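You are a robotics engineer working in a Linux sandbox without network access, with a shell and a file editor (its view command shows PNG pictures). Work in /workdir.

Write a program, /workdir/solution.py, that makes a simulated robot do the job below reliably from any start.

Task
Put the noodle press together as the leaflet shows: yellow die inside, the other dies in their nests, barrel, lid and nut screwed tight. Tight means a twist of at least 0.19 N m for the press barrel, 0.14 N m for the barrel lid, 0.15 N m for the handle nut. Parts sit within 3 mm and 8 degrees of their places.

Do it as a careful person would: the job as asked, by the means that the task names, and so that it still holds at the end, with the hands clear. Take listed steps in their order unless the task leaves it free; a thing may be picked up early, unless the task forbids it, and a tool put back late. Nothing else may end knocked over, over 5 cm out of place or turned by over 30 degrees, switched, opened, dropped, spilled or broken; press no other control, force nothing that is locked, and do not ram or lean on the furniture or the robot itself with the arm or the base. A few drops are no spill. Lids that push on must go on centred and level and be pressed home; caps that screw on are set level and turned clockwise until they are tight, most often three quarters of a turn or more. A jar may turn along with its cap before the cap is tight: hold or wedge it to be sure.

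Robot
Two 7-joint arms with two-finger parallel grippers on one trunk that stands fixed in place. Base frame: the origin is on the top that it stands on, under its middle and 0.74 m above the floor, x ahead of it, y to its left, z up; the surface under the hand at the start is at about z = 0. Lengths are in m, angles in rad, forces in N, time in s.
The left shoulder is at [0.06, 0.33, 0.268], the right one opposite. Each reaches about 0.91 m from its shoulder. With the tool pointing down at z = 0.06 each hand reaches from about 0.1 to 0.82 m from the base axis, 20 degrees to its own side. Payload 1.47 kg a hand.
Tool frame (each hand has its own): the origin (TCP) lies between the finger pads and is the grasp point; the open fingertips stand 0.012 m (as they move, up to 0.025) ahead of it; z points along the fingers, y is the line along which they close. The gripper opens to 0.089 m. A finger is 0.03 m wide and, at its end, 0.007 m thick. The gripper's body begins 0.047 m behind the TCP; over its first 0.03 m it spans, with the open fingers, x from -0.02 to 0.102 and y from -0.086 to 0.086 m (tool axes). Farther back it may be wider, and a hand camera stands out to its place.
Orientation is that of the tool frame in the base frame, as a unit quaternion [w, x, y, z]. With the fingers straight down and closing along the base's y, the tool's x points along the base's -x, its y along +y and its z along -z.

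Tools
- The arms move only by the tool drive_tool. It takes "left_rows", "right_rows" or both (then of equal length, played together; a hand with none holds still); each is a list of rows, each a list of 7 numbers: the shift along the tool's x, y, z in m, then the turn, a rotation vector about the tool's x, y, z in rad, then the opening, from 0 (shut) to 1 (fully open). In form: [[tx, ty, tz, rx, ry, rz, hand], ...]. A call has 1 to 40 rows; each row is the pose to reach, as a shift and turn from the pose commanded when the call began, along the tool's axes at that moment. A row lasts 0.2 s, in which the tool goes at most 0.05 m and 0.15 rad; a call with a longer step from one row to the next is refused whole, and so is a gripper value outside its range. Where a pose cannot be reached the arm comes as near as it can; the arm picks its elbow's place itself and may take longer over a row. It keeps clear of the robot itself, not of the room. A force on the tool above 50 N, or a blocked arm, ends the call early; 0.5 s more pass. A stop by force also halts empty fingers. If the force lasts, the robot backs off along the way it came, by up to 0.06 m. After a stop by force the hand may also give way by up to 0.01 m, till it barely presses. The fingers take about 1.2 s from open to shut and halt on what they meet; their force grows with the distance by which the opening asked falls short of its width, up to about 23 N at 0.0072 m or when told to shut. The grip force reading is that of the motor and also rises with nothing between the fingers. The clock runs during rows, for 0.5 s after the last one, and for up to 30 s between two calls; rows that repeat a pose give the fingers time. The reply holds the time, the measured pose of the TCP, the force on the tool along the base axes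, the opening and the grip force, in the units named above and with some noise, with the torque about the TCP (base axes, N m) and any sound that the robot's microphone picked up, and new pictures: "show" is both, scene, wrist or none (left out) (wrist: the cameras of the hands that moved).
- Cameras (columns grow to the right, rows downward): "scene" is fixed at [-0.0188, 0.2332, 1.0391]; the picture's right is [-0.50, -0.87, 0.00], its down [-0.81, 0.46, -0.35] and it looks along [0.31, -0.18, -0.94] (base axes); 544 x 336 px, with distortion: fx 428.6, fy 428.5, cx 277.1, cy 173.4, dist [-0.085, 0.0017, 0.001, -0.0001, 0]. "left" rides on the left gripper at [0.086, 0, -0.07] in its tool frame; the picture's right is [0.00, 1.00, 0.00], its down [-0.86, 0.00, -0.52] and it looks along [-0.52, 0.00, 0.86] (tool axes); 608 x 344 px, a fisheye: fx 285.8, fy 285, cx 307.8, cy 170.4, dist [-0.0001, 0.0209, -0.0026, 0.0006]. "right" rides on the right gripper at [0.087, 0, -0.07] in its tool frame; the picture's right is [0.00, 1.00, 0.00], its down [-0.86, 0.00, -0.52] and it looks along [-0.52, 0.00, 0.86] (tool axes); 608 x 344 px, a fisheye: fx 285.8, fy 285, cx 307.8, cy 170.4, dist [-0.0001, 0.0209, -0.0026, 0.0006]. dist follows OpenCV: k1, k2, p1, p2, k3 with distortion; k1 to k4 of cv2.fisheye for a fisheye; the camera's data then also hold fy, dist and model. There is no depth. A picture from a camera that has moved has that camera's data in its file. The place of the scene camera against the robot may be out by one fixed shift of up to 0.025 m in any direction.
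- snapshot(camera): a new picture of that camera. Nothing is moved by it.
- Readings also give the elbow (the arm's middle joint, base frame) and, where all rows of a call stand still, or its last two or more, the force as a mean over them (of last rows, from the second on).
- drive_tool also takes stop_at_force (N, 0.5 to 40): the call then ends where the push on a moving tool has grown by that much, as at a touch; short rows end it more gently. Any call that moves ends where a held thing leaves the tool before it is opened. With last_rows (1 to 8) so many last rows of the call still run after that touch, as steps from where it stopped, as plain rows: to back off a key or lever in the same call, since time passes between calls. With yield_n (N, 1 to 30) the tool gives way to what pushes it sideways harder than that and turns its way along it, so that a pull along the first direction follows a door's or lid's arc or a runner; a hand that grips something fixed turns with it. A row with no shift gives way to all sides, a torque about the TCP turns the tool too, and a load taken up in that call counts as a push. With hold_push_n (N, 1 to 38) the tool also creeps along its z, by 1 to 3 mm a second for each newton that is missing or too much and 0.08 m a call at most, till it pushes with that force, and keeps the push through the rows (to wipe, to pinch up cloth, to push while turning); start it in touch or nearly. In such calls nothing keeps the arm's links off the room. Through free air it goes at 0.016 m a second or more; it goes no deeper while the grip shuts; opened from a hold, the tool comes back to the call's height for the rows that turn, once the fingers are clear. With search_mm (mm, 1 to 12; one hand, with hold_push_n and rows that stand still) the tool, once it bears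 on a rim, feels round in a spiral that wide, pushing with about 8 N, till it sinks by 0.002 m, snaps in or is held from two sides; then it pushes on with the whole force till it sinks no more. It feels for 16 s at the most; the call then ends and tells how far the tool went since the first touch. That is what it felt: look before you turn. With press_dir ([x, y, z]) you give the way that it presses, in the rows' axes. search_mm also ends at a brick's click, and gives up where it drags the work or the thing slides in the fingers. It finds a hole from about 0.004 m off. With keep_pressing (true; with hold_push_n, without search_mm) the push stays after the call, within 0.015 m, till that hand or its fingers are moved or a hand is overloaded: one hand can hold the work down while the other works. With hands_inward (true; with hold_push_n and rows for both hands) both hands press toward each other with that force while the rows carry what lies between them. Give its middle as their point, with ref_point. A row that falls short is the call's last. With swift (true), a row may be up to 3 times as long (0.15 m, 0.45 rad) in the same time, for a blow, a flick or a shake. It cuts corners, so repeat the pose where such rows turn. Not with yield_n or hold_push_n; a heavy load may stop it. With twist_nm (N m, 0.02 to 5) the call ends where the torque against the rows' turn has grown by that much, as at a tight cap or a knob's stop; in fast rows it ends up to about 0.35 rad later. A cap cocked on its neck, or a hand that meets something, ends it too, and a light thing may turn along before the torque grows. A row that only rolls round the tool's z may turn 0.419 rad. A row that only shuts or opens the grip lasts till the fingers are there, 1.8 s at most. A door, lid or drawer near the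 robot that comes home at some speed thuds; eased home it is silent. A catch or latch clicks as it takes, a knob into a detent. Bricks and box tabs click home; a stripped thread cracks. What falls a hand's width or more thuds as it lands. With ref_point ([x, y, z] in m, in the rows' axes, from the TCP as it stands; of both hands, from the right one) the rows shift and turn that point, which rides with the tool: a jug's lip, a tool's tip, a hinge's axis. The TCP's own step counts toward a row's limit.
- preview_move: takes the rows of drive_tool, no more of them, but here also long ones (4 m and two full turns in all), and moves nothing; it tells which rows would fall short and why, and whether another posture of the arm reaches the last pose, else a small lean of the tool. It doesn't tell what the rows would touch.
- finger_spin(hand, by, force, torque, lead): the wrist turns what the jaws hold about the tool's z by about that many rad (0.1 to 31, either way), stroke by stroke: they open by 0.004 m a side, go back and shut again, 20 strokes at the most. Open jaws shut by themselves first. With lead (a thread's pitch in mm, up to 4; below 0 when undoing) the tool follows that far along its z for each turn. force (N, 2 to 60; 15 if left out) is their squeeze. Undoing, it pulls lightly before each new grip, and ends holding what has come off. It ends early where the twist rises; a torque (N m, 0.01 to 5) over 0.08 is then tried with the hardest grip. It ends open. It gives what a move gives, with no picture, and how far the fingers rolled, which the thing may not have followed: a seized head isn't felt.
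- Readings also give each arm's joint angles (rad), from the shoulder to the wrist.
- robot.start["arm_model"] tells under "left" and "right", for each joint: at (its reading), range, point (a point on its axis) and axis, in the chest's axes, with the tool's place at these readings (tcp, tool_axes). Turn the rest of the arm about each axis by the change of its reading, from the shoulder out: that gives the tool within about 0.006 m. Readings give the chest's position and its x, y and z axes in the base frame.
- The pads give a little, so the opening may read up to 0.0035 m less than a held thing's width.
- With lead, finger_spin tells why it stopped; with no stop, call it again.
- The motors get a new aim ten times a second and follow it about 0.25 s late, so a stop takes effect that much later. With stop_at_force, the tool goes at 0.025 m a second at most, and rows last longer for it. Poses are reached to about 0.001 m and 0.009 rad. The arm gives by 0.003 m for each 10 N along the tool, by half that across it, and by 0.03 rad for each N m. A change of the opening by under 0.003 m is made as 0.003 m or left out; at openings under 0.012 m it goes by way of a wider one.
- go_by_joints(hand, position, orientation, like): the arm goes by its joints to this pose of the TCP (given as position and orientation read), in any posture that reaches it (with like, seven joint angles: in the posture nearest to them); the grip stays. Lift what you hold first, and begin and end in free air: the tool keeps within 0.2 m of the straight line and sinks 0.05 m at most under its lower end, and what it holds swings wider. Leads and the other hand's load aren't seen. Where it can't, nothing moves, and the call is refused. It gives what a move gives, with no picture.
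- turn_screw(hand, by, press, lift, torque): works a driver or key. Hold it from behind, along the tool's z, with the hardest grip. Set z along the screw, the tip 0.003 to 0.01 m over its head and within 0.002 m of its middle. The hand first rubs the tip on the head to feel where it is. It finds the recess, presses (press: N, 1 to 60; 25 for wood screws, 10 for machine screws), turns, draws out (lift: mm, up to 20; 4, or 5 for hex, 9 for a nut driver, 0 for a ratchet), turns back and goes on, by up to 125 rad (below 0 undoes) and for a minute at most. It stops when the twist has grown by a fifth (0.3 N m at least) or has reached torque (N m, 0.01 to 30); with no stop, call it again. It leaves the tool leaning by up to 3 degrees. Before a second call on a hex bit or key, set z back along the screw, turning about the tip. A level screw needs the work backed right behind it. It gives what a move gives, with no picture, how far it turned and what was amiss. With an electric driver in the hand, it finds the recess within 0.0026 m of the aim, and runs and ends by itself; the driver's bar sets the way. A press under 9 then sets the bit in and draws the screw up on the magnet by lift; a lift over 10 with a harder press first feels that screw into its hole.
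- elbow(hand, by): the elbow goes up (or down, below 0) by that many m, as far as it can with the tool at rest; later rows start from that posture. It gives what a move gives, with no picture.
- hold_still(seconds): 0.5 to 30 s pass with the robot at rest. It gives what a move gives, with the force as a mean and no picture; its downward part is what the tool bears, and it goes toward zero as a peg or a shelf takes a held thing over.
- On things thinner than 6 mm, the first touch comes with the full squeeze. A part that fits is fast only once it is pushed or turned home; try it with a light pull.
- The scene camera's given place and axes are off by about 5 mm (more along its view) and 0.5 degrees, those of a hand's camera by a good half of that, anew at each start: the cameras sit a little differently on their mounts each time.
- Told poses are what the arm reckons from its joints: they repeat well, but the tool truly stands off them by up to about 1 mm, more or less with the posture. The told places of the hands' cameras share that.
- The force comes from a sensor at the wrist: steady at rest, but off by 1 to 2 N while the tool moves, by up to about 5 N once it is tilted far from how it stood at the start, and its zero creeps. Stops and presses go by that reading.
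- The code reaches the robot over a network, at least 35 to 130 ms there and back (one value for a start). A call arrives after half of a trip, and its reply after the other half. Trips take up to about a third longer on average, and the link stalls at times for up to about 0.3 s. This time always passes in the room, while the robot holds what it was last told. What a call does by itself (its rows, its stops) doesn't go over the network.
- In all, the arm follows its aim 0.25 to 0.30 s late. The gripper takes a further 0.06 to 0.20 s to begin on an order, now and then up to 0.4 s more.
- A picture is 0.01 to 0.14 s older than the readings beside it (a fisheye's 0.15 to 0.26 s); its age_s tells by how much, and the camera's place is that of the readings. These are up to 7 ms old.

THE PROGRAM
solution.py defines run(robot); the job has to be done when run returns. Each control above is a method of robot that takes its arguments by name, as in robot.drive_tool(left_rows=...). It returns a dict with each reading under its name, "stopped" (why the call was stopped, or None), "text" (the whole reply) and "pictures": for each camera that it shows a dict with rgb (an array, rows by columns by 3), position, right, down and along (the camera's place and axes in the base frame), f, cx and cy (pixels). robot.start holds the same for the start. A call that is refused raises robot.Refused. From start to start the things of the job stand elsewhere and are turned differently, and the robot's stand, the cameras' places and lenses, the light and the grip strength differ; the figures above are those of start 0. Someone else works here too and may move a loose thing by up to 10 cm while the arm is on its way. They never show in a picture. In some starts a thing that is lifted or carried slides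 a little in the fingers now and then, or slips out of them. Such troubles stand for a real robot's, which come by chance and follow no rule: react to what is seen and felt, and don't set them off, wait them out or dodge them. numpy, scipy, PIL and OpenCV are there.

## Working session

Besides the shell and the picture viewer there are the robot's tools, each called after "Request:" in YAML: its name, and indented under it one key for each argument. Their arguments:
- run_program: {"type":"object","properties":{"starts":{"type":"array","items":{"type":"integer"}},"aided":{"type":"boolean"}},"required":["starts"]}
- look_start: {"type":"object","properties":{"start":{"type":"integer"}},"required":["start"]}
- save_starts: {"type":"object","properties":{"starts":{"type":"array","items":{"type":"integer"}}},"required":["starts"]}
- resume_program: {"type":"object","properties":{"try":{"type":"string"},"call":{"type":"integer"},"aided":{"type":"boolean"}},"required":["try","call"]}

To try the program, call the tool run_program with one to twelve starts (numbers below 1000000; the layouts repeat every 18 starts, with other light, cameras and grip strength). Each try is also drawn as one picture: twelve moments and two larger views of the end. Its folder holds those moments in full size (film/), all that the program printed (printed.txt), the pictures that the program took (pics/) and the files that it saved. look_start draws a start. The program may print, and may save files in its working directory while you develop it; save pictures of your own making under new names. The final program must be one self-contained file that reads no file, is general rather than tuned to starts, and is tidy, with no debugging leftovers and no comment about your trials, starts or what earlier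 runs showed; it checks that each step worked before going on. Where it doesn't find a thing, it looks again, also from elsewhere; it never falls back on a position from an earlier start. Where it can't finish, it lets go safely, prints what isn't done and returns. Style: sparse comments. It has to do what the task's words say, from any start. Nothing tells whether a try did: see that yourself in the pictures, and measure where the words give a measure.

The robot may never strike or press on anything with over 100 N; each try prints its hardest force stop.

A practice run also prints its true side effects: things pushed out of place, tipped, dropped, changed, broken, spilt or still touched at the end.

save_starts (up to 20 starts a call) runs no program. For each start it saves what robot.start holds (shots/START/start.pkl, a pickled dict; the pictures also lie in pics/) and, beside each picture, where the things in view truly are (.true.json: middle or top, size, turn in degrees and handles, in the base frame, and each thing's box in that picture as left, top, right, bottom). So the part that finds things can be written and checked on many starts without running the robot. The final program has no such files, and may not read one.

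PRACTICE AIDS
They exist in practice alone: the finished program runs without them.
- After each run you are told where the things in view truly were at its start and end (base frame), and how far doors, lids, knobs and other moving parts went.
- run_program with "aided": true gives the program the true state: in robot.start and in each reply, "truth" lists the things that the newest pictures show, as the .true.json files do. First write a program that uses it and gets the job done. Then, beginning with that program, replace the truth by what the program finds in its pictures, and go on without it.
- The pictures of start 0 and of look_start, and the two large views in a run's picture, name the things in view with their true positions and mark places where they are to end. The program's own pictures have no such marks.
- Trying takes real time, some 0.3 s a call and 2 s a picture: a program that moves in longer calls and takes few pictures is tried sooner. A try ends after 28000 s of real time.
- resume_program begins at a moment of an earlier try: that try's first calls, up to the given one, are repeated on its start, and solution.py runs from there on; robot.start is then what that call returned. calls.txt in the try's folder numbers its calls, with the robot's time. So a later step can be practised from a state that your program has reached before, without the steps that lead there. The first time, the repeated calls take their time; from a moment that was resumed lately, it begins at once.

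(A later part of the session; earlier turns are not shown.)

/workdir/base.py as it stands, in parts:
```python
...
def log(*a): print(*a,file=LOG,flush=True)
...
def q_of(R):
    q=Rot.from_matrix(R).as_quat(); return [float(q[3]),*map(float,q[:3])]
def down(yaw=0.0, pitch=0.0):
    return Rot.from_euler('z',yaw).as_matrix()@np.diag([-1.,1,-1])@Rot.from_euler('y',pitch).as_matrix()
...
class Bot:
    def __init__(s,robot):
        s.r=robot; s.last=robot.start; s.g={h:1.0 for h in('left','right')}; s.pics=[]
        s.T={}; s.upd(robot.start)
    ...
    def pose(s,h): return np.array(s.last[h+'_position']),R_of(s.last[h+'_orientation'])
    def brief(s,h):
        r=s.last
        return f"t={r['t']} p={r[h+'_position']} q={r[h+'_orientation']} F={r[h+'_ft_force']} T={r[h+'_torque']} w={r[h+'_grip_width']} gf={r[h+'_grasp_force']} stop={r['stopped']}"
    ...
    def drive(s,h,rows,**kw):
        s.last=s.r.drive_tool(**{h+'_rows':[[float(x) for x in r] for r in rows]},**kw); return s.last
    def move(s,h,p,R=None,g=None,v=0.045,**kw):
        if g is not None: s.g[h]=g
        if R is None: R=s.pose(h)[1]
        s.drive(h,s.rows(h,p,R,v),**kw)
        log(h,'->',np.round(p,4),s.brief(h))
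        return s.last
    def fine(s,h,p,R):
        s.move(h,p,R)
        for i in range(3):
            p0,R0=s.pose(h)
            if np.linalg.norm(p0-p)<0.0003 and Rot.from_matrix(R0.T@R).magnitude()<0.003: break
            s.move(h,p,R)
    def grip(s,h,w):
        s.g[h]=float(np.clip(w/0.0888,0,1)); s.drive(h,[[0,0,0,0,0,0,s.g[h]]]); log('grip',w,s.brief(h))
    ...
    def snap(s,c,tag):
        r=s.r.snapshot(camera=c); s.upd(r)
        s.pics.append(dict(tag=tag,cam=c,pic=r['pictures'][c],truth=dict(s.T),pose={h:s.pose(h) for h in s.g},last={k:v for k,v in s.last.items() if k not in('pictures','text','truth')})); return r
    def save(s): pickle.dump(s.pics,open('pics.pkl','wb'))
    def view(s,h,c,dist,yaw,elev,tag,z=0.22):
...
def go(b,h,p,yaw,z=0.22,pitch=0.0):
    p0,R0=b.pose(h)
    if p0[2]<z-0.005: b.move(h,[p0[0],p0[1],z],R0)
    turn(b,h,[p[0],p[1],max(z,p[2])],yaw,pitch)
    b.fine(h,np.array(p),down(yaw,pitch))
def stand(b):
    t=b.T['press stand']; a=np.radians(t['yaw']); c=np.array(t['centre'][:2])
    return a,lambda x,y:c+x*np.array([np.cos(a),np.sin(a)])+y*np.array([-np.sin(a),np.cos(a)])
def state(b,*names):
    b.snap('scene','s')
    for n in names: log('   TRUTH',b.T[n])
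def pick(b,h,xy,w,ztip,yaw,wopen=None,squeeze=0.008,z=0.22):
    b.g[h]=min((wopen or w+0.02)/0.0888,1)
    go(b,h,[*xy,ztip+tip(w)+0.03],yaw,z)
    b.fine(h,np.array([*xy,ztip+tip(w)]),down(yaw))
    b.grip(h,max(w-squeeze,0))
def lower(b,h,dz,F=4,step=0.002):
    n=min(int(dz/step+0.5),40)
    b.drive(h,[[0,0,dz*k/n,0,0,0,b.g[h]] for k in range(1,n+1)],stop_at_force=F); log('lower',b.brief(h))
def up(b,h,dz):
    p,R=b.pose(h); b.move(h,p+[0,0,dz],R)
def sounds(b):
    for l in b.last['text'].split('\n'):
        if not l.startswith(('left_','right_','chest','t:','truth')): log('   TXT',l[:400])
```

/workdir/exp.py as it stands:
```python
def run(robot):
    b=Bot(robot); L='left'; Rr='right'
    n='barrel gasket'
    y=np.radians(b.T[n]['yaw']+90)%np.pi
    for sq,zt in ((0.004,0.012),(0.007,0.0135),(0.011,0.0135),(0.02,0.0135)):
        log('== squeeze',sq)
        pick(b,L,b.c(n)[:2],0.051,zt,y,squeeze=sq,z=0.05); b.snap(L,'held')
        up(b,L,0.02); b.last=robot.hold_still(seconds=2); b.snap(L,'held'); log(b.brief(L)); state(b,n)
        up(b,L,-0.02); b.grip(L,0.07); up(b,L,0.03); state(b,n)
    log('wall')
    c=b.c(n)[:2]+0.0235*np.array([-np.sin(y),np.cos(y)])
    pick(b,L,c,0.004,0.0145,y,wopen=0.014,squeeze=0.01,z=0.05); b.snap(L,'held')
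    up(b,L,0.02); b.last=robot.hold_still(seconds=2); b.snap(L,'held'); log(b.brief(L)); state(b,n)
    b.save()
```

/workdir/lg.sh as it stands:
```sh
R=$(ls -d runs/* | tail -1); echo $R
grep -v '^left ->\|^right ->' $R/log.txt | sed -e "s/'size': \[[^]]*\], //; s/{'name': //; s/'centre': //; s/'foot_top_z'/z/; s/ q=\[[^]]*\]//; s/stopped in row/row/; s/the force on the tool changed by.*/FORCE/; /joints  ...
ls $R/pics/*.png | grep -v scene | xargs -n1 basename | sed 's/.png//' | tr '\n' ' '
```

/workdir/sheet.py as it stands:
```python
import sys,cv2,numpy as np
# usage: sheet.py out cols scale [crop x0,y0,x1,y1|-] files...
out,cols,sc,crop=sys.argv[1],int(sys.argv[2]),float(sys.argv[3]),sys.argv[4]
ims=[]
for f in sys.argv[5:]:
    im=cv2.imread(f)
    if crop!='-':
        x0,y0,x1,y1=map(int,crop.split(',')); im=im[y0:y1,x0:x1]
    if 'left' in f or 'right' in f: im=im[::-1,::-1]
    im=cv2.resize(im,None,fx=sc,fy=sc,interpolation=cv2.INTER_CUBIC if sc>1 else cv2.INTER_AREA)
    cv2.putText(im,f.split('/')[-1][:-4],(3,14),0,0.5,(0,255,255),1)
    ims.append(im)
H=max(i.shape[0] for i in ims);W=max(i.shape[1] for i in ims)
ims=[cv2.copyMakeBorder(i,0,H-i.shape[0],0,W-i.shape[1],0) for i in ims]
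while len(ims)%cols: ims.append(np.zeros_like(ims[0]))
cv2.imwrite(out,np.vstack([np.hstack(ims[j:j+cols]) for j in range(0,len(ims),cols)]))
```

```bash
cd /workdir; bash lg.sh; R=$(ls -d runs/* | tail -1); python3 sheet.py tmp/a.png 5 1.5 184,120,424,320 $(ls $R/pics/*left.png | tail -10)
```

```text
runs/007_start13
== squeeze 0.004
grip 0.047 t=14.1 p=[0.4484, 0.4378, 0.0346] F=[0.1, 0.2, 0.3] T=[-0.02, 0.02, 0.0] w=0.0472 gf=0.0 stop=None
t=17.6 p=[0.4475, 0.4379, 0.0548] F=[-0.2, 0.2, -0.1] T=[-0.02, -0.03, 0.0] w=0.0468 gf=0.0 stop=None
   TRUTH 'barrel gasket', [0.447, 0.438, 0.017], 'yaw': -113.0, 'tilt': 0, z: [0.014, 0.019]}
grip 0.07 t=20.8 p=[0.4488, 0.4384, 0.042] F=[0.0, 0.1, -0.2] T=[-0.01, 0.0, 0.01] w=0.07 gf=0.0 stop=None
   TRUTH 'barrel gasket', [0.448, 0.438, 0.017], 'yaw': -113.0, 'tilt': 0, z: [0.014, 0.019]}
== squeeze 0.007
grip 0.044 t=31.4 p=[0.4485, 0.4374, 0.0357] F=[0.2, 0.2, 0.4] T=[-0.03, 0.03, 0.01] w=0.044 gf=1.3 stop=None
t=35.0 p=[0.4477, 0.4375, 0.0554] F=[0.3, 0.0, -0.3] T=[0.01, 0.04, 0.0] w=0.0436 gf=0.0 stop=None
   TRUTH 'barrel gasket', [0.448, 0.438, 0.017], 'yaw': -113.0, 'tilt': 0, z: [0.014, 0.019]}
grip 0.07 t=38.4 p=[0.4493, 0.4382, 0.0428] F=[0.5, 0.2, 0.0] T=[-0.03, 0.07, 0.02] w=0.0704 gf=0.1 stop=None
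   TRUTH 'barrel gasket', [0.449, 0.439, 0.017], 'yaw': -113.0, 'tilt': 0, z: [0.014, 0.019]}
== squeeze 0.011
grip 0.039999999999999994 t=48.6 p=[0.4492, 0.4388, 0.0365] F=[0.2, 0.0, 0.0] T=[0.01, 0.02, 0.0] w=0.04 gf=0.8 stop=None
t=52.2 p=[0.4488, 0.4387, 0.0564] F=[0.0, 0.0, 0.0] T=[0.0, 0.0, 0.01] w=0.0396 gf=0.1 stop=None
   TRUTH 'barrel gasket', [0.448, 0.438, 0.017], 'yaw': -113.0, 'tilt': 0, z: [0.014, 0.019]}
grip 0.07 t=55.5 p=[0.45, 0.4389, 0.0432] F=[0.1, 0.0, -0.2] T=[0.0, 0.02, 0.0] w=0.0704 gf=0.1 stop=None
   TRUTH 'barrel gasket', [0.449, 0.439, 0.017], 'yaw': -113.0, 'tilt': 0, z: [0.014, 0.019]}
== squeeze 0.02
grip 0.030999999999999996 t=66.6 p=[0.4497, 0.4389, 0.0361] F=[-0.4, -0.1, -0.1] T=[0.03, -0.06, 0.01] w=0.0304 gf=0.8 stop=None
t=70.2 p=[0.4491, 0.4388, 0.056] F=[0.0, -0.1, -0.1] T=[0.02, -0.01, 0.0] w=0.0296 gf=0.2 stop=None
   TRUTH 'barrel gasket', [0.449, 0.44, 0.017], 'yaw': -113.0, 'tilt': 0, z: [0.014, 0.019]}
grip 0.07 t=73.6 p=[0.4506, 0.439, 0.0442] F=[-0.1, 0.0, -0.1] T=[0.0, -0.01, 0.0] w=0.0696 gf=0.0 stop=None
   TRUTH 'barrel gasket', [0.45, 0.44, 0.017], 'yaw': -113.0, 'tilt': 0, z: [0.014, 0.019]}
wall
grip 0 t=84.4 p=[0.441, 0.4189, 0.0389] F=[0.3, 0.6, 2.5] T=[0.01, -0.1, 0.01] w=0.0084 gf=28.2 stop=None
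t=87.9 p=[0.4404, 0.4186, 0.0577] F=[0.1, -0.2, 0.0] T=[0.04, 0.0, 0.0] w=0.0084 gf=28.1 stop=None
   TRUTH 'barrel gasket', [0.449, 0.438, 0.036], 'yaw': -116.0, 'tilt': 1, z: [0.032, 0.039]}
000_left 000_right 014_left 018_left 035_left 039_left 056_left 060_left 077_left 081_left 098_left 102_left 
```

View /workdir/tmp/a.png

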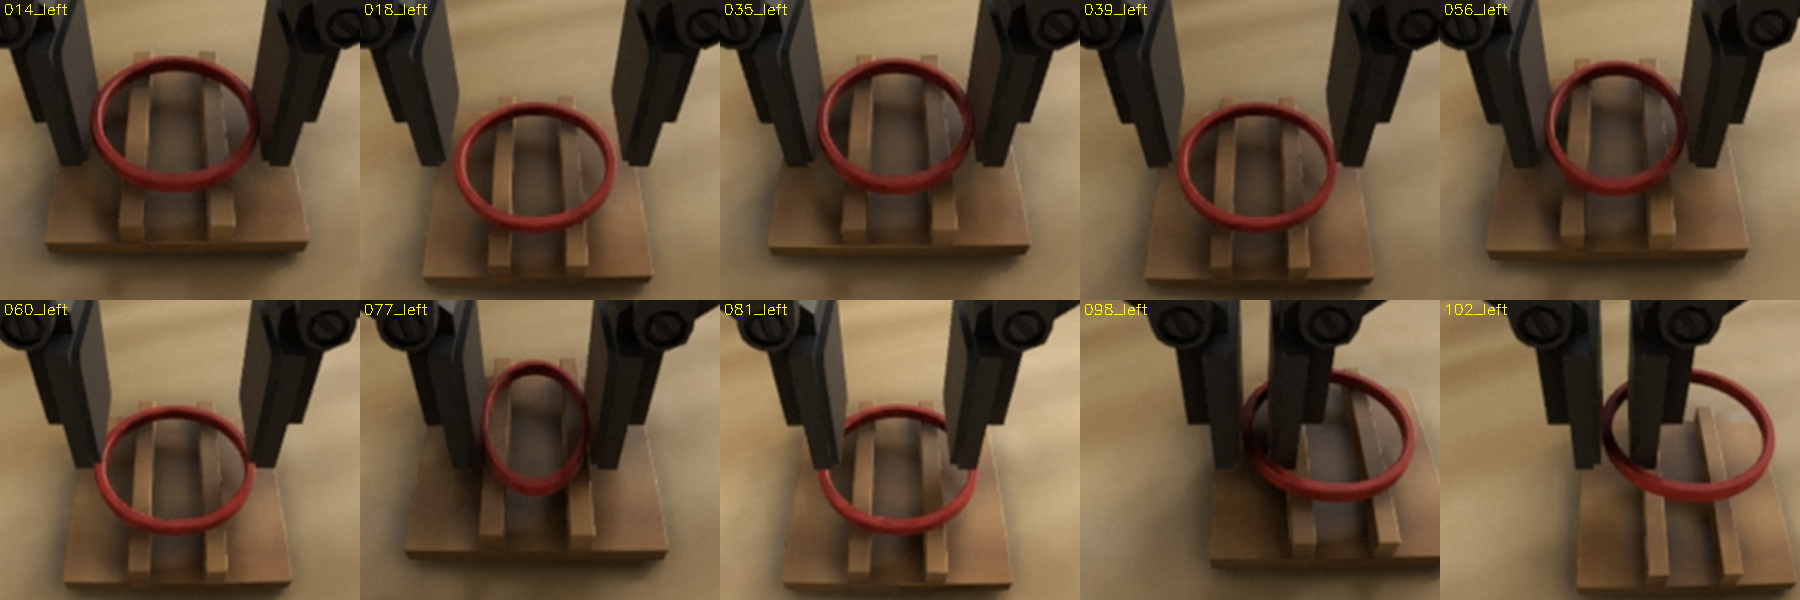

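```bash
cd /workdir
python3 - <<'EOF'
s=open('/workdir/exp.py').read()
open('/workdir/exp.py','w').write('''
def spin(b,h,**kw):
    b.last=b.r.finger_spin(hand=h,**kw); log('spin',kw,b.brief(h),b.last[h+'_joint angles'][6]); sounds(b)
def run(robot):
    b=Bot(robot); L='left'; Rr='right'
    a,S=stand(b); C=S(0,0.037)
    b.move('right',[0.35,-0.45,0.3],down())
    n='die holder'; log('=====',n)
    pick(b,L,b.c(n)[:2],0.059,0.014,np.radians(b.T[n]['yaw'])%np.pi)
    go(b,L,[*C,0.12],(a%np.pi),0.16)
    lower(b,L,0.035)
    b.grip(L,0.08); up(b,L,0.06); state(b,n); C=b.c(n)[:2]
    n='thin noodle die'; log('=====',n)
    pick(b,L,b.c(n)[:2],0.051,0.005,0.3)
    go(b,L,[*C,0.13],0.3,0.16)
    lower(b,L,0.03)
    b.grip(L,0.06); up(b,L,0.06); state(b,n)
    n='barrel gasket'; log('=====',n)
    y=np.radians(b.T[n]['yaw']+90)%np.pi; Y=lambda y:np.array([-np.sin(y),np.cos(y)])
    pick(b,L,b.c(n)[:2]+0.0211*Y(y),0.008,0.016,y,wopen=0.016,squeeze=0.01)
    b.snap(L,'held')
    go(b,L,[*(C+0.0211*Y(0.3)),0.13],0.3,0.16); b.snap(L,'hover'); state(b,n)
    lower(b,L,0.03);  state(b,n)
    b.grip(L,0.016); up(b,L,0.06); b.snap(L,'after'); state(b,n)
    go(b,L,[0.35,0.4,0.3],0.3)
    n='press barrel'; log('=====',n)
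    y=np.radians(b.T[n]['yaw'])
    pick(b,Rr,b.c(n)[:2],0.055,0.012,y,wopen=0.08)
    hd=-0.65; X=np.array([0.30,-0.52]); u=np.array([np.cos(hd),np.sin(hd)])
    go(b,Rr,[*X,0.045],hd,0.16); lower(b,Rr,0.02); b.grip(Rr,0.08); up(b,Rr,0.08); state(b)
    c=b.c(n); R=down(hd,np.radians(50)); z=R[:,2]
    b.move(Rr,c-z*0.09,R); b.fine(Rr,c-z*0.008,R); b.grip(Rr,0.04)
    up(b,Rr,0.06); R=down(hd,np.radians(-40)); z=R[:,2]
    b.move(Rr,np.array([*X,0.07])-z*0.008,R)
    b.move(Rr,np.array([*X,0.03])-z*0.008,R,v=0.002,stop_at_force=4); b.grip(Rr,0.08)
    b.move(Rr,b.pose(Rr)[0]-z*0.08,R); state(b,n)
    go(b,Rr,[*b.c(n)[:2],0.13],hd,0.13)
    pick(b,Rr,b.c(n)[:2],0.052,0.048,hd,z=0.13)
    go(b,Rr,[*C,0.18],0.0,0.22)
    lower(b,Rr,0.04,F=5); state(b,n,'barrel gasket')
    spin(b,Rr,by=25.0,force=20,torque=0.25,lead=3); state(b,n,'press stand','die holder','barrel gasket')
    b.grip(Rr,0.08); up(b,Rr,0.08); b.snap(Rr,'after'); C=b.c(n)[:2]
    n='press plunger'; log('=====',n)
    go(b,Rr,[*b.c(n)[:2],0.19],-0.3,0.25); b.snap(Rr,'plunger')
    b.view(Rr,b.c(n)+[0,0,0.045],0.125,-0.3,35,'plunger',z=0)
    b.view(Rr,b.c(n)+[0,0,0.045],0.125,-0.9,35,'plunger',z=0)
    up(b,Rr,0.05)
    pick(b,Rr,b.c(n)[:2],0.01,0.092,-0.3,wopen=0.04,z=0.17); b.snap(Rr,'held')
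    up(b,Rr,0.1); b.last=robot.hold_still(seconds=1); log(b.last['right_mean force'])
    go(b,Rr,[*C,0.30],-0.3,0.31); b.snap(Rr,'hover')
    lower(b,Rr,0.06,F=4); lower(b,Rr,0.06,F=4); b.grip(Rr,0.04); up(b,Rr,0.08); b.snap(Rr,'after'); state(b,n)
    log('CALLMARK',b.last['t'])
    b.save()
''')
EOF
cat base.py exp.py > solution.py
```

```text
(no output)
```

Request:
run_program:
  starts: [13]
  aided: true

```text
start 13: the program ran to its end; ended at 294 s after 178 calls; force stops 0; side effects: none; picture: runs/008_start13/film.png
truly, at the start (base frame, m): press stand middle [0.41, 0.03, 0.04], turned -71.0 degrees; thin noodle die middle [0.243, 0.147, 0.005], turned 163.0 degrees; flat noodle die middle [0.322, 0.266, 0.005], turned 147.0 degrees; thick noodle die middle [0.236, 0.349, 0.005], turned 43.0 degrees; wide noodle die middle [0.426, 0.21, 0.005], turned 107.0 degrees; die holder middle [0.257, 0.552, 0.015], turned 130.0 degrees; barrel gasket middle [0.448, 0.438, 0.017], turned -113.0 degrees; press plunger middle [0.559, -0.301, 0.066], turned 123.0 degrees; buffer ring middle [0.245, -0.046, 0.006], turned 55.0 degrees; press handle middle [0.437, -0.397, 0.008], turned -97.0 degrees; press barrel middle [0.464, -0.149, 0.028], turned 14.0 degrees; barrel lid middle [0.221, -0.142, 0.009], turned -41.0 degrees; handle nut middle [0.244, -0.234, 0.009], turned -81.0 degrees; leaflet middle [0.658, 0.039, 0.133], turned -91.0 degrees; wooden rest middle [0.448, 0.438, 0.007], turned -113.0 degrees
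truly, at the end (base frame, m): press stand middle [0.41, 0.03, 0.04], turned -71.0 degrees; thin noodle die middle [0.445, 0.041, 0.077], turned 167.0 degrees; flat noodle die middle [0.322, 0.266, 0.005], turned 147.0 degrees; thick noodle die middle [0.236, 0.349, 0.005], turned 43.0 degrees; wide noodle die middle [0.426, 0.21, 0.005], turned 107.0 degrees; die holder middle [0.445, 0.041, 0.079], turned 111.0 degrees; barrel gasket middle [0.448, 0.438, 0.017], turned -111.0 degrees; press plunger middle [0.465, -0.023, 0.139], turned 121.0 degrees; buffer ring middle [0.245, -0.046, 0.006], turned 55.0 degrees; press handle middle [0.437, -0.397, 0.008], turned -97.0 degrees; press barrel middle [0.445, 0.041, 0.126], turned -8.0 degrees; barrel lid middle [0.221, -0.142, 0.009], turned -41.0 degrees; handle nut middle [0.244, -0.234, 0.009], turned -81.0 degrees; leaflet middle [0.658, 0.039, 0.133], turned -91.0 degrees; wooden rest middle [0.448, 0.438, 0.007], turned -113.0 degrees
```

```bash
cd /workdir; bash lg.sh | tail -n +10; R=$(ls -d runs/* | tail -1); tail -3 $R/calls.txt; python3 sheet.py tmp/a.png 5 1.5 184,40,424,320 $(ls $R/pics/*left.png | tail -3) $(ls $R/pics/*right.png | tail -7)
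```

```text
grip 0.06 t=55.7 p=[0.4448, 0.0406, 0.117] F=[0.1, 0.2, -0.1] T=[-0.02, 0.02, 0.0] w=0.0604 gf=0.1 stop=None
   TRUTH 'thin noodle die', [0.445, 0.041, 0.077], 'yaw': 164.0, 'tilt': 0, z: [0.072, 0.081]}
===== barrel gasket
grip 0 t=72.8 p=[0.4393, 0.4187, 0.0413] F=[-0.2, 0.1, 0.1] T=[-0.01, -0.03, 0.0] w=0.0 gf=22.6 stop=None
   TRUTH 'barrel gasket', [0.448, 0.438, 0.017], 'yaw': -111.0, 'tilt': 0, z: [0.014, 0.019]}
lower t=85.5 p=[0.4387, 0.061, 0.1182] F=[-0.5, 0.0, 0.9] T=[0.05, -0.02, -0.01] w=0.0 gf=22.4 stop=row 8 (left hand): FORCE
   TRUTH 'barrel gasket', [0.448, 0.438, 0.017], 'yaw': -111.0, 'tilt': 0, z: [0.014, 0.019]}
grip 0.016 t=86.8 p=[0.4388, 0.0608, 0.1194] F=[0.5, -0.9, 2.4] T=[0.01, 0.01, 0.0] w=0.0156 gf=0.0 stop=None
   TRUTH 'barrel gasket', [0.448, 0.438, 0.017], 'yaw': -111.0, 'tilt': 0, z: [0.014, 0.019]}
===== press barrel
grip 0.047 t=109.9 p=[0.4641, -0.1499, 0.0342] F=[0.0, 0.1, 0.5] T=[-0.04, 0.02, 0.0] w=0.0548 gf=27.5 stop=None
lower t=119.6 p=[0.301, -0.5197, 0.0344] F=[-0.2, 0.2, 0.3] T=[-0.04, 0.0, 0.01] w=0.0548 gf=27.3 stop=row 7 (right hand): FORCE
grip 0.08 t=120.8 p=[0.3002, -0.5191, 0.0342] F=[-0.2, -0.1, 0.3] T=[-0.01, -0.02, 0.01] w=0.08 gf=0.0 stop=None
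grip 0.04 t=129.4 p=[0.3078, -0.5194, 0.0333] F=[-0.5, 1.6, 0.3] T=[-0.2, -0.04, 0.14] w=0.0544 gf=27.7 stop=None
grip 0.08 t=139.6 p=[0.2962, -0.5169, 0.046] F=[0.0, -0.4, 0.9] T=[0.09, 0.08, 0.03] w=0.0796 gf=0.1 stop=None
   TRUTH 'press barrel', [0.301, -0.521, 0.04], 'yaw': 134.0, 'tilt': 0, z: [0.0, 0.08]}
grip 0.044 t=157.4 p=[0.301, -0.5215, 0.0701] F=[-0.2, 0.3, 0.1] T=[-0.08, -0.03, 0.0] w=0.0508 gf=27.0 stop=None
lower t=168.5 p=[0.4453, 0.041, 0.1636] F=[-0.2, 0.0, 0.2] T=[-0.04, -0.05, -0.01] w=0.0508 gf=27.4 stop=row 11 (right hand): FORCE
   TRUTH 'press barrel', [0.445, 0.041, 0.134], 'yaw': 170.0, 'tilt': 0, z: [0.094, 0.174]}
   TRUTH 'barrel gasket', [0.448, 0.438, 0.017], 'yaw': -111.0, 'tilt': 0, z: [0.014, 0.019]}
spin {'by': 25.0, 'force': 20, 'torque': 0.25, 'lead': 3} t=239.1 p=[0.4451, 0.0404, 0.1564] F=[-0.6, -0.2, -0.6] T=[0.02, -0.09, 0.02] w=0.064 gf=0.1 stop=the twist at the wrist rose to the torque asked for -0.77
   TXT fingers rolled: 15.464
   TXT strokes: 8
   TXT stopped: the twist at the wrist rose to the torque asked for
   TRUTH 'press barrel', [0.445, 0.041, 0.126], 'yaw': -8.0, 'tilt': 0, z: [0.086, 0.166]}
   TRUTH 'press stand', [0.41, 0.03, 0.04], 'yaw': -71.0, 'tilt': 0, z: [0.0, 0.079]}
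   TRUTH 'die holder', [0.445, 0.041, 0.079], 'yaw': 111.0, 'tilt': 0, z: [0.064, 0.094]}
   TRUTH 'barrel gasket', [0.448, 0.438, 0.017], 'yaw': -111.0, 'tilt': 0, z: [0.014, 0.019]}
grip 0.08 t=240.5 p=[0.4451, 0.0404, 0.1564] F=[-0.5, -0.1, -0.5] T=[0.01, -0.07, 0.01] w=0.08 gf=0.1 stop=None
===== press plunger
grip 0.002 t=268.0 p=[0.5594, -0.3018, 0.1162] F=[0.0, 0.4, -0.4] T=[-0.08, 0.0, 0.0] w=0.012 gf=25.0 stop=None
[-0.19, 0.31, -1.92]
lower t=285.3 p=[0.4583, -0.0147, 0.2415] F=[-0.2, 0.3, -1.9] T=[-0.05, -0.03, 0.01] w=0.0116 gf=24.5 stop=None
lower t=291.1 p=[0.4583, -0.0131, 0.1946] F=[0.0, -0.1, -0.4] T=[-0.02, -0.01, 0.01] w=0.0116 gf=25.3 stop=row 26 (right hand): FORCE
grip 0.04 t=292.6 p=[0.4583, -0.0132, 0.1945] F=[-0.3, 0.2, -0.4] T=[-0.04, -0.03, 0.01] w=0.04 gf=0.1 stop=None
   TRUTH 'press plunger', [0.465, -0.023, 0.139], 'yaw': 121.0, 'tilt': 15, z: [0.069, 0.209]}
CALLMARK 293.6
000_left 000_right 067_left 077_left 083_left 162_right 169_right 173_right 176_right 189_right 198_right 204_right 176 293.6 s drive_tool
177 293.7 s snapshot
178 293.9 s snapshot
```

View /workdir/tmp/a.png

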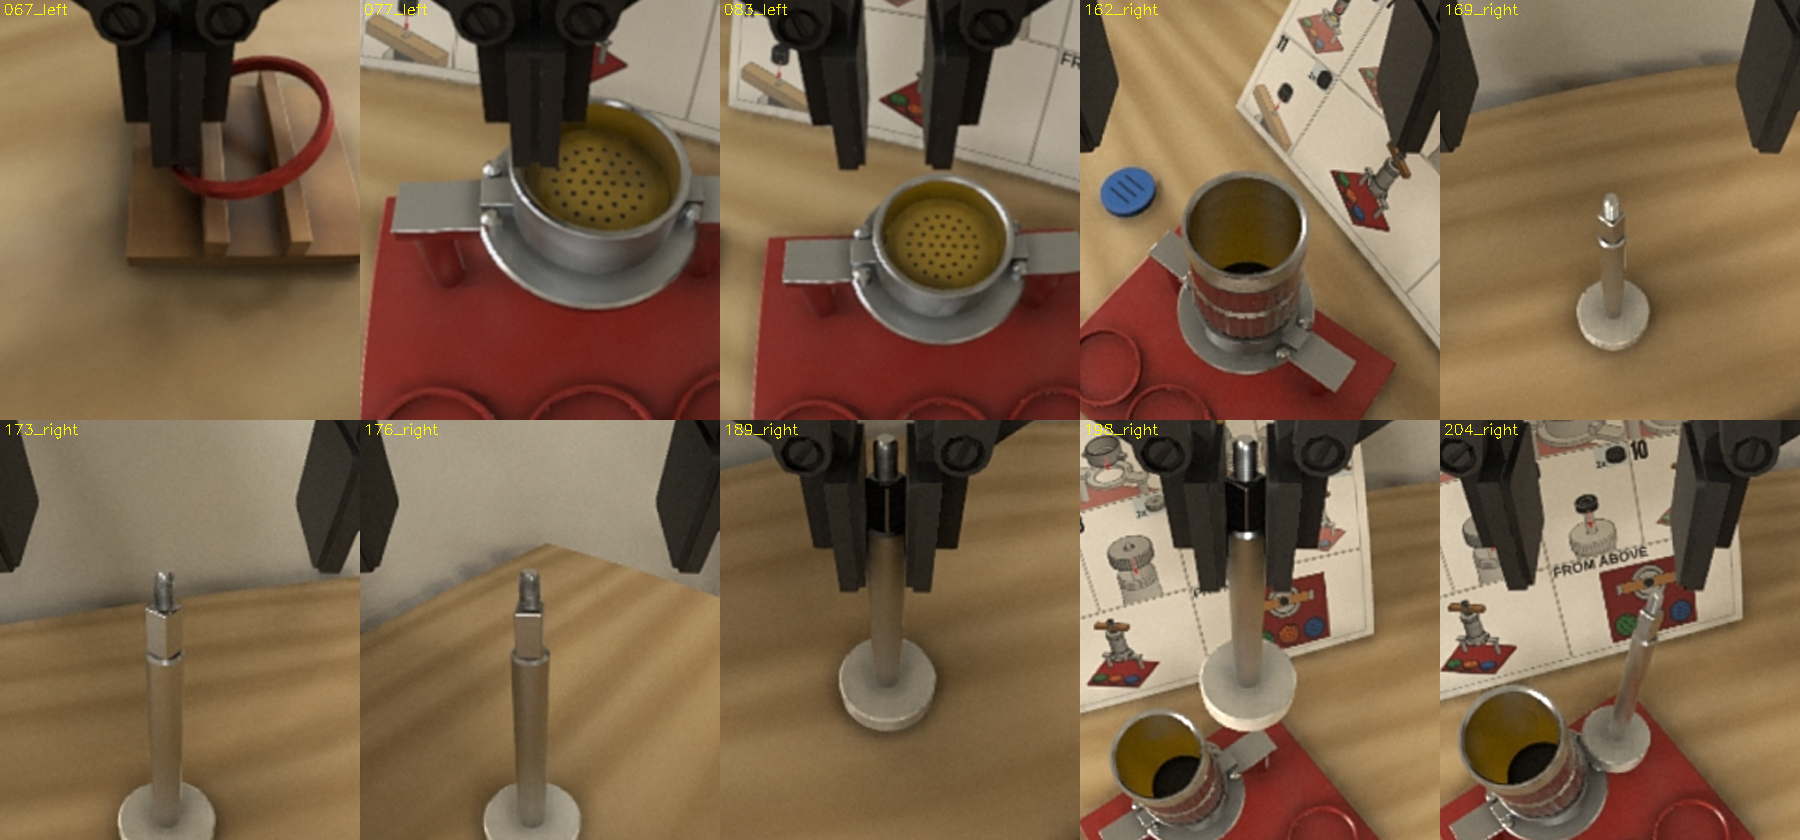

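```bash
cd /workdir
R=runs/008_start13; grep -n 'right ->' $R/log.txt | tail -12 | cut -c1-130; python3 - <<'EOF'
import pickle,numpy as np
P=pickle.load(open('/workdir/runs/008_start13/pics.pkl','rb'))
for p in P[-14:]: print(p['tag'],p['last']['right_joint angles'],p['last']['right_position'],p['last']['right_elbow'])
EOF
```

```text
160:right -> [ 0.559  -0.301   0.1168] t=263.7 p=[0.5596, -0.3009, 0.117] q=[0.0, 0.15, 0.989, 0.002] F=[-0.6, 0.0, -0.4] T=[-0.02
161:right -> [ 0.559  -0.301   0.1168] t=264.6 p=[0.5589, -0.3004, 0.1172] q=[0.0, 0.149, 0.989, 0.003] F=[-0.4, 0.1, -0.7] T=[-0.
162:right -> [ 0.559  -0.301   0.1168] t=265.5 p=[0.5586, -0.3011, 0.1172] q=[-0.002, 0.15, 0.989, -0.001] F=[-0.2, 0.2, -0.8] T=[
163:right -> [ 0.559  -0.301   0.1168] t=266.3 p=[0.5595, -0.3018, 0.1161] q=[0.002, 0.15, 0.989, -0.003] F=[-0.2, 0.2, -0.6] T=[-
165:right -> [ 0.5594 -0.3018  0.2162] t=269.4 p=[0.5587, -0.3009, 0.2161] q=[0.002, 0.15, 0.989, -0.004] F=[-0.3, 0.4, -1.9] T=[-
167:right -> [ 0.559  -0.3009  0.31  ] t=272.7 p=[0.5591, -0.3021, 0.3025] q=[0.003, 0.149, 0.989, -0.003] F=[-0.3, 0.1, -1.7] T=[
168:right -> [0.445 0.041 0.31 ] t=274.9 p=[0.4756, -0.055, 0.3073] q=[-0.005, 0.15, 0.989, 0.011] F=[-0.3, 0.2, -1.8] T=[-0.03, -
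169:right -> [0.445 0.041 0.3  ] t=275.9 p=[0.4707, -0.0445, 0.3055] q=[-0.005, 0.149, 0.989, 0.011] F=[-0.1, 0.5, -2.0] T=[-0.09,
170:right -> [0.445 0.041 0.3  ] t=276.8 p=[0.4668, -0.0349, 0.3038] q=[-0.001, 0.15, 0.989, 0.01] F=[-0.2, -0.1, -1.7] T=[0.01, -
171:right -> [0.445 0.041 0.3  ] t=277.6 p=[0.4629, -0.026, 0.3033] q=[-0.003, 0.151, 0.988, 0.015] F=[-0.1, 0.3, -1.8] T=[-0.06, 
172:right -> [0.445 0.041 0.3  ] t=278.5 p=[0.4584, -0.0165, 0.3008] q=[-0.004, 0.151, 0.988, 0.016] F=[0.0, 0.3, -1.7] T=[-0.05, 
176:right -> [ 0.4583 -0.0132  0.2745] t=293.6 p=[0.4578, -0.0132, 0.275] q=[-0.003, 0.151, 0.988, 0.015] F=[-0.2, 0.4, -0.2] T=[-
after [0.787, -0.93, -0.773, 2.302, -0.593, 1.599, -2.899] [0.3509, -0.4492, 0.3001] [-0.0638, -0.5061, 0.473]
s [0.787, -0.93, -0.773, 2.302, -0.593, 1.599, -2.899] [0.3509, -0.4492, 0.3001] [-0.0638, -0.5061, 0.473]
s [0.021, -0.485, -0.726, 2.754, -0.443, 0.819, -2.817] [0.2996, -0.5197, 0.1143] [-0.0411, -0.3669, 0.545]
s [-0.098, -0.684, -1.201, 3.089, -2.51, 0.307, -1.408] [0.2803, -0.5046, 0.0698] [-0.1141, -0.362, 0.5071]
s [-1.97, -1.084, 2.014, 0.991, -2.217, -1.51, 0.316] [0.4453, 0.041, 0.1636] [0.2079, -0.1001, 0.3851]
s [-1.911, -1.21, 1.756, 1.038, -1.981, -1.6, -0.77] [0.4451, 0.0404, 0.1564] [0.201, -0.086, 0.362]
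after [-2.215, -1.016, 2.449, 0.571, -2.573, -1.658, -0.421] [0.4457, 0.0405, 0.2369] [0.2491, -0.1339, 0.3882]
plunger [-2.632, -0.827, 2.227, 1.229, -2.499, -1.374, -0.058] [0.5591, -0.3004, 0.1899] [0.2869, -0.25, 0.4429]
plunger [-2.243, -0.538, 2.094, 1.815, -2.599, -0.679, -0.052] [0.5631, -0.303, 0.1535] [0.2029, -0.2231, 0.5061]
plunger [-2.143, -0.874, 1.866, 1.621, -2.506, -0.946, 0.583] [0.5624, -0.3044, 0.1539] [0.229, -0.16, 0.4441]
held [-2.602, -0.897, 2.234, 1.36, -2.433, -1.216, -0.119] [0.5594, -0.3018, 0.1162] [0.295, -0.2371, 0.425]
hover [-2.445, -0.799, 3.005, 0.667, -3.016, -1.663, 0.916] [0.4584, -0.0165, 0.3008] [0.2541, -0.177, 0.4351]
after [-2.19, -0.817, 2.365, 0.873, -2.574, -1.602, 0.688] [0.4578, -0.0132, 0.275] [0.2291, -0.1572, 0.4408]
s [-2.19, -0.817, 2.365, 0.873, -2.574, -1.602, 0.688] [0.4578, -0.0132, 0.275] [0.2291, -0.1572, 0.4408]
```

```bash
cd /workdir
python3 - <<'EOF'
s=open('/workdir/base.py').read()
s=s.replace("""        s.last=s.r.drive_tool(**{h+'_rows':[[float(x) for x in r] for r in rows]},**kw); return s.last""",
"""        q0=s.last[h+'_joint angles']
        s.last=s.r.drive_tool(**{h+'_rows':[[float(x) for x in r] for r in rows]},**kw)
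        s.moves.append((h,q0,rows,s.last[h+'_joint angles'],s.last['stopped'])); return s.last""").replace("s.pics=[]","s.pics=[]; s.moves=[]").replace("def save(s): pickle.dump(s.pics,open('pics.pkl','wb'))","def save(s): pickle.dump(s.pics,open('pics.pkl','wb')); pickle.dump(s.moves,open('moves.pkl','wb'))")
s+='''
def spin(b,h,**kw):
    b.last=b.r.finger_spin(hand=h,**kw); log('spin',kw,b.brief(h),b.last[h+'_joint angles'][6]); sounds(b)
def home(b,h,yaw=0.0,p=None):
    sg=1 if h=='left' else -1
    p0,R0=b.pose(h)
    if p0[2]<0.25: b.move(h,[p0[0],p0[1],0.25],R0)
    b.last=b.r.go_by_joints(hand=h,position=p or [0.36,0.36*sg,0.33],orientation=q_of(down(yaw)),like=[0.6,-0.6,-0.5,2.2,-0.3,1.4,-2.6+sg*yaw]); log('home',b.brief(h),b.last[h+'_joint angles']); sounds(b)
'''
open('/workdir/base.py','w').write(s)
s=open('/workdir/exp.py').read()
s=s.replace("""    pick(b,L,b.c(n)[:2]+0.0211*Y(y),0.008,0.016,y,wopen=0.016,squeeze=0.01)
""","""    b.g[L]=0.016/0.0888; go(b,L,[*(b.c(n)[:2]+0.0211*Y(y)),0.048],y); lower(b,L,0.012,F=2,step=0.001); b.grip(L,0)
""").replace("b.grip(L,0.016); up(b,L,0.06)","up(b,L,0.001); b.grip(L,0.014); up(b,L,0.06)")
s=s.replace("    go(b,Rr,[*b.c(n)[:2],0.13],hd,0.13)\n","    home(b,Rr); go(b,Rr,[*b.c(n)[:2],0.13],hd,0.13)\n")
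i=s.index("    n='press plunger'")
s=s[:i]+"""    home(b,Rr)
    n='press plunger'; log('=====',n)
    pick(b,Rr,b.c(n)[:2],0.01,0.095,-0.3,wopen=0.04,z=0.2); b.snap(Rr,'held')
    go(b,Rr,[*C,0.30],-0.3,0.31); b.snap(Rr,'hover')
    lower(b,Rr,0.06,F=4); lower(b,Rr,0.06,F=4); b.grip(Rr,0.04); up(b,Rr,0.08); b.snap(Rr,'after'); state(b,n)
    log('CALLMARK',b.last['t'])
    n='barrel lid'; log('=====',n)
    pick(b,Rr,b.c(n)[:2],0.059,0.007,0.3,z=0.28); b.snap(Rr,'held')
    go(b,Rr,[*C,0.26],-0.3,0.28); b.snap(Rr,'hover')
    lower(b,Rr,0.08,F=5); state(b,n,'press plunger'); b.snap(Rr,'on')
    spin(b,Rr,by=25.0,force=20,torque=0.2,lead=3); state(b,n,'press stand','press barrel','press plunger')
    b.grip(Rr,0.08); up(b,Rr,0.08); b.snap(Rr,'after'); home(b,Rr)
    n='buffer ring'; log('=====',n)
    pick(b,Rr,b.c(n)[:2],0.028,0.003,0.3,z=0.28); b.snap(Rr,'held')
    go(b,Rr,[*C,0.26],-0.3,0.28); b.snap(Rr,'hover')
    lower(b,Rr,0.08,F=5); state(b,n,'press plunger'); b.snap(Rr,'on')
    b.grip(Rr,0.05); up(b,Rr,0.08); b.snap(Rr,'after'); state(b,n,'press plunger')
    log('CALLMARK',b.last['t'])
    b.save()
"""
open('/workdir/exp.py','w').write(s)
EOF
cat base.py exp.py > solution.py
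```

```text
(no output)
```

Request:
run_program:
  starts: [13]
  aided: true

```text
start 13: the program ran to its end; ended at 346 s after 216 calls; force stops 0; side effects: none; picture: runs/009_start13/film.png
truly, at the start (base frame, m): press stand middle [0.41, 0.03, 0.04], turned -71.0 degrees; thin noodle die middle [0.243, 0.147, 0.005], turned 163.0 degrees; flat noodle die middle [0.322, 0.266, 0.005], turned 147.0 degrees; thick noodle die middle [0.236, 0.349, 0.005], turned 43.0 degrees; wide noodle die middle [0.426, 0.21, 0.005], turned 107.0 degrees; die holder middle [0.257, 0.552, 0.015], turned 130.0 degrees; barrel gasket middle [0.448, 0.438, 0.017], turned -113.0 degrees; press plunger middle [0.559, -0.301, 0.066], turned 123.0 degrees; buffer ring middle [0.245, -0.046, 0.006], turned 55.0 degrees; press handle middle [0.437, -0.397, 0.008], turned -97.0 degrees; press barrel middle [0.464, -0.149, 0.028], turned 14.0 degrees; barrel lid middle [0.221, -0.142, 0.009], turned -41.0 degrees; handle nut middle [0.244, -0.234, 0.009], turned -81.0 degrees; leaflet middle [0.658, 0.039, 0.133], turned -91.0 degrees; wooden rest middle [0.448, 0.438, 0.007], turned -113.0 degrees
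truly, at the end (base frame, m): press stand middle [0.41, 0.03, 0.04], turned -71.0 degrees; thin noodle die middle [0.445, 0.041, 0.077], turned 163.0 degrees; flat noodle die middle [0.322, 0.266, 0.005], turned 147.0 degrees; thick noodle die middle [0.236, 0.349, 0.005], turned 43.0 degrees; wide noodle die middle [0.427, 0.212, 0.005], turned 107.0 degrees; die holder middle [0.445, 0.041, 0.079], turned 109.0 degrees; barrel gasket middle [0.444, 0.041, 0.084], turned 109.0 degrees; press plunger middle [0.533, 0.005, 0.013], turned 77.0 degrees; buffer ring middle [0.419, 0.095, 0.076], turned 85.0 degrees; press handle middle [0.437, -0.397, 0.008], turned -97.0 degrees; press barrel middle [0.46, 0.049, 0.118], turned 137.0 degrees; barrel lid middle [0.442, 0.154, 0.018], turned 2.0 degrees; handle nut middle [0.244, -0.234, 0.009], turned -81.0 degrees; leaflet middle [0.66, 0.039, 0.133], turned -90.0 degrees; wooden rest middle [0.448, 0.437, 0.007], turned -113.0 degrees
```

```bash
cd /workdir; bash lg.sh | tail -n +12 | grep -v '^grip 0.0[48]'; R=$(ls -d runs/* | tail -1); tail -3 $R/calls.txt; python3 sheet.py tmp/a.png 6 1.25 184,40,424,320 $(ls $R/pics/*left.png | tail -2) $(ls $R/pics/*right.png | tail -10)
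```

```text
===== barrel gasket
lower t=71.0 p=[0.4403, 0.4191, 0.0394] F=[-0.2, 0.2, 0.6] T=[-0.04, -0.06, 0.0] w=0.016 gf=0.1 stop=row 10 (left hand): FORCE
grip 0 t=72.3 p=[0.4403, 0.4191, 0.0394] F=[-0.1, 0.0, 0.0] T=[0.0, -0.03, 0.0] w=0.0084 gf=28.3 stop=None
   TRUTH 'barrel gasket', [0.445, 0.04, 0.108], 'yaw': 107.0, 'tilt': 1, z: [0.105, 0.111]}
lower t=85.0 p=[0.4393, 0.0607, 0.119] F=[-0.3, 0.2, 0.5] T=[0.0, -0.02, -0.01] w=0.0084 gf=27.9 stop=row 9 (left hand): FORCE
   TRUTH 'barrel gasket', [0.445, 0.04, 0.097], 'yaw': 107.0, 'tilt': 1, z: [0.093, 0.1]}
grip 0.014 t=87.0 p=[0.4384, 0.061, 0.12] F=[-0.2, 0.2, -0.3] T=[-0.02, -0.04, 0.0] w=0.0144 gf=0.0 stop=None
   TRUTH 'barrel gasket', [0.444, 0.041, 0.084], 'yaw': 109.0, 'tilt': 0, z: [0.081, 0.086]}
===== press barrel
lower t=120.2 p=[0.3002, -0.5203, 0.0334] F=[-0.9, 0.2, 1.2] T=[-0.07, 0.0, 0.0] w=0.0544 gf=27.1 stop=row 8 (right hand): FORCE
   TRUTH 'press barrel', [0.302, -0.521, 0.04], 'yaw': 135.0, 'tilt': 0, z: [0.0, 0.08]}
home t=147.5 p=[0.3599, -0.3593, 0.3298] F=[-0.2, 0.3, -0.2] T=[-0.05, -0.03, 0.0] w=0.08 gf=0.1 stop=None [0.778, -0.78, -0.579, 2.269, -0.394, 1.564, -2.8]
lower t=185.9 p=[0.4419, 0.0362, 0.1699] F=[-0.4, 0.2, -1.2] T=[-0.05, -0.06, 0.01] w=0.0508 gf=27.3 stop=None
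   TRUTH 'press barrel', [0.441, 0.036, 0.139], 'yaw': 175.0, 'tilt': 1, z: [0.099, 0.18]}
   TRUTH 'barrel gasket', [0.444, 0.041, 0.084], 'yaw': 109.0, 'tilt': 0, z: [0.081, 0.086]}
spin {'by': 25.0, 'force': 20, 'torque': 0.25, 'lead': 3} t=203.8 p=[0.4408, 0.0393, 0.1709] F=[-0.2, 0.2, 0.0] T=[-0.05, -0.03, 0.0] w=0.0 gf=22.5 stop=the grip shut on nothing -0.063
   TXT fingers rolled: 0.0
   TXT strokes: 0
   TXT stopped: the grip shut on nothing
   TRUTH 'press barrel', [0.448, 0.057, 0.118], 'yaw': 171.0, 'tilt': 79, z: [0.078, 0.157]}
   TRUTH 'press stand', [0.41, 0.03, 0.04], 'yaw': -71.0, 'tilt': 0, z: [0.0, 0.079]}
   TRUTH 'die holder', [0.445, 0.041, 0.079], 'yaw': 109.0, 'tilt': 0, z: [0.064, 0.094]}
   TRUTH 'barrel gasket', [0.444, 0.041, 0.084], 'yaw': 109.0, 'tilt': 0, z: [0.081, 0.086]}
home t=212.1 p=[0.36, -0.3601, 0.3292] F=[-0.3, 0.3, -0.1] T=[-0.06, -0.05, 0.0] w=0.0804 gf=0.1 stop=None [0.775, -0.778, -0.581, 2.269, -0.393, 1.562, -2.8]
===== press plunger
grip 0.002 t=223.5 p=[0.5588, -0.3009, 0.1196] F=[-0.4, -0.2, -0.2] T=[-0.03, -0.06, 0.01] w=0.0116 gf=23.5 stop=None
lower t=236.0 p=[0.4477, 0.0566, 0.2655] F=[0.1, -0.2, -1.1] T=[-0.02, -0.05, 0.0] w=0.0116 gf=23.0 stop=row 20 (right hand): FORCE
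lower t=237.3 p=[0.448, 0.0565, 0.2657] F=[-0.1, 0.0, -1.1] T=[-0.07, -0.05, 0.01] w=0.0116 gf=23.4 stop=row 3 (right hand): FORCE
   TRUTH 'press plunger', [0.444, 0.042, 0.21], 'yaw': 122.0, 'tilt': 11, z: [0.139, 0.281]}
CALLMARK 239.8
===== barrel lid
grip 0.051 t=251.9 p=[0.2207, -0.1423, 0.0279] F=[-0.1, 0.4, -0.5] T=[-0.04, 0.01, 0.0] w=0.0584 gf=27.1 stop=None
lower t=268.4 p=[0.448, 0.0562, 0.1799] F=[-0.3, 0.3, -1.1] T=[-0.05, -0.04, 0.01] w=0.0584 gf=27.5 stop=None
   TRUTH 'barrel lid', [0.448, 0.056, 0.161], 'yaw': -75.0, 'tilt': 1, z: [0.152, 0.17]}
   TRUTH 'press plunger', [0.533, 0.005, 0.013], 'yaw': 77.0, 'tilt': 99, z: [-0.02, 0.046]}
spin {'by': 25.0, 'force': 20, 'torque': 0.2, 'lead': 3} t=303.5 p=[0.4468, 0.0572, 0.1732] F=[-0.1, -0.1, -0.3] T=[0.0, -0.01, 0.01] w=0.0 gf=22.9 stop=the grip shut on nothing 2.037
   TXT fingers rolled: 7.645
   TXT strokes: 3
   TXT stopped: the grip shut on nothing
   TRUTH 'barrel lid', [0.442, 0.154, 0.018], 'yaw': 2.0, 'tilt': 162, z: [-0.002, 0.038]}
   TRUTH 'press stand', [0.41, 0.03, 0.04], 'yaw': -71.0, 'tilt': 0, z: [0.0, 0.079]}
   TRUTH 'press barrel', [0.46, 0.049, 0.118], 'yaw': 137.0, 'tilt': 78, z: [0.072, 0.163]}
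   TRUTH 'press plunger', [0.533, 0.005, 0.013], 'yaw': 77.0, 'tilt': 99, z: [-0.02, 0.046]}
home t=313.2 p=[0.3602, -0.3603, 0.33] F=[-0.1, 0.1, -0.3] T=[-0.03, -0.01, 0.01] w=0.08 gf=0.0 stop=None [0.778, -0.782, -0.583, 2.269, -0.394, 1.564, -2.801]
===== buffer ring
grip 0.02 t=325.6 p=[0.2455, -0.0465, 0.0276] F=[-0.1, 0.2, -0.3] T=[-0.04, -0.02, 0.01] w=0.0248 gf=16.3 stop=None
lower t=341.9 p=[0.4485, 0.0577, 0.1799] F=[-0.2, 0.2, -0.6] T=[-0.04, -0.04, 0.02] w=0.0248 gf=16.3 stop=None
   TRUTH 'buffer ring', [0.448, 0.058, 0.159], 'yaw': 21.0, 'tilt': 0, z: [0.152, 0.165]}
   TRUTH 'press plunger', [0.533, 0.005, 0.013], 'yaw': 77.0, 'tilt': 99, z: [-0.02, 0.046]}
grip 0.05 t=343.6 p=[0.4484, 0.0576, 0.1798] F=[-0.2, 0.2, -0.7] T=[-0.05, -0.03, 0.01] w=0.0504 gf=0.1 stop=None
   TRUTH 'buffer ring', [0.419, 0.095, 0.076], 'yaw': 85.0, 'tilt': 180, z: [0.07, 0.082]}
   TRUTH 'press plunger', [0.533, 0.005, 0.013], 'yaw': 77.0, 'tilt': 99, z: [-0.02, 0.046]}
CALLMARK 345.5
000_left 000_right 064_left 074_left 081_left 164_right 177_right 185_right 191_right 203_right 211_right 215_right 221_right 234_right 241_right 245_right 248_right 
214 345.5 s drive_tool
215 345.6 s snapshot
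216 345.7 s snapshot
```

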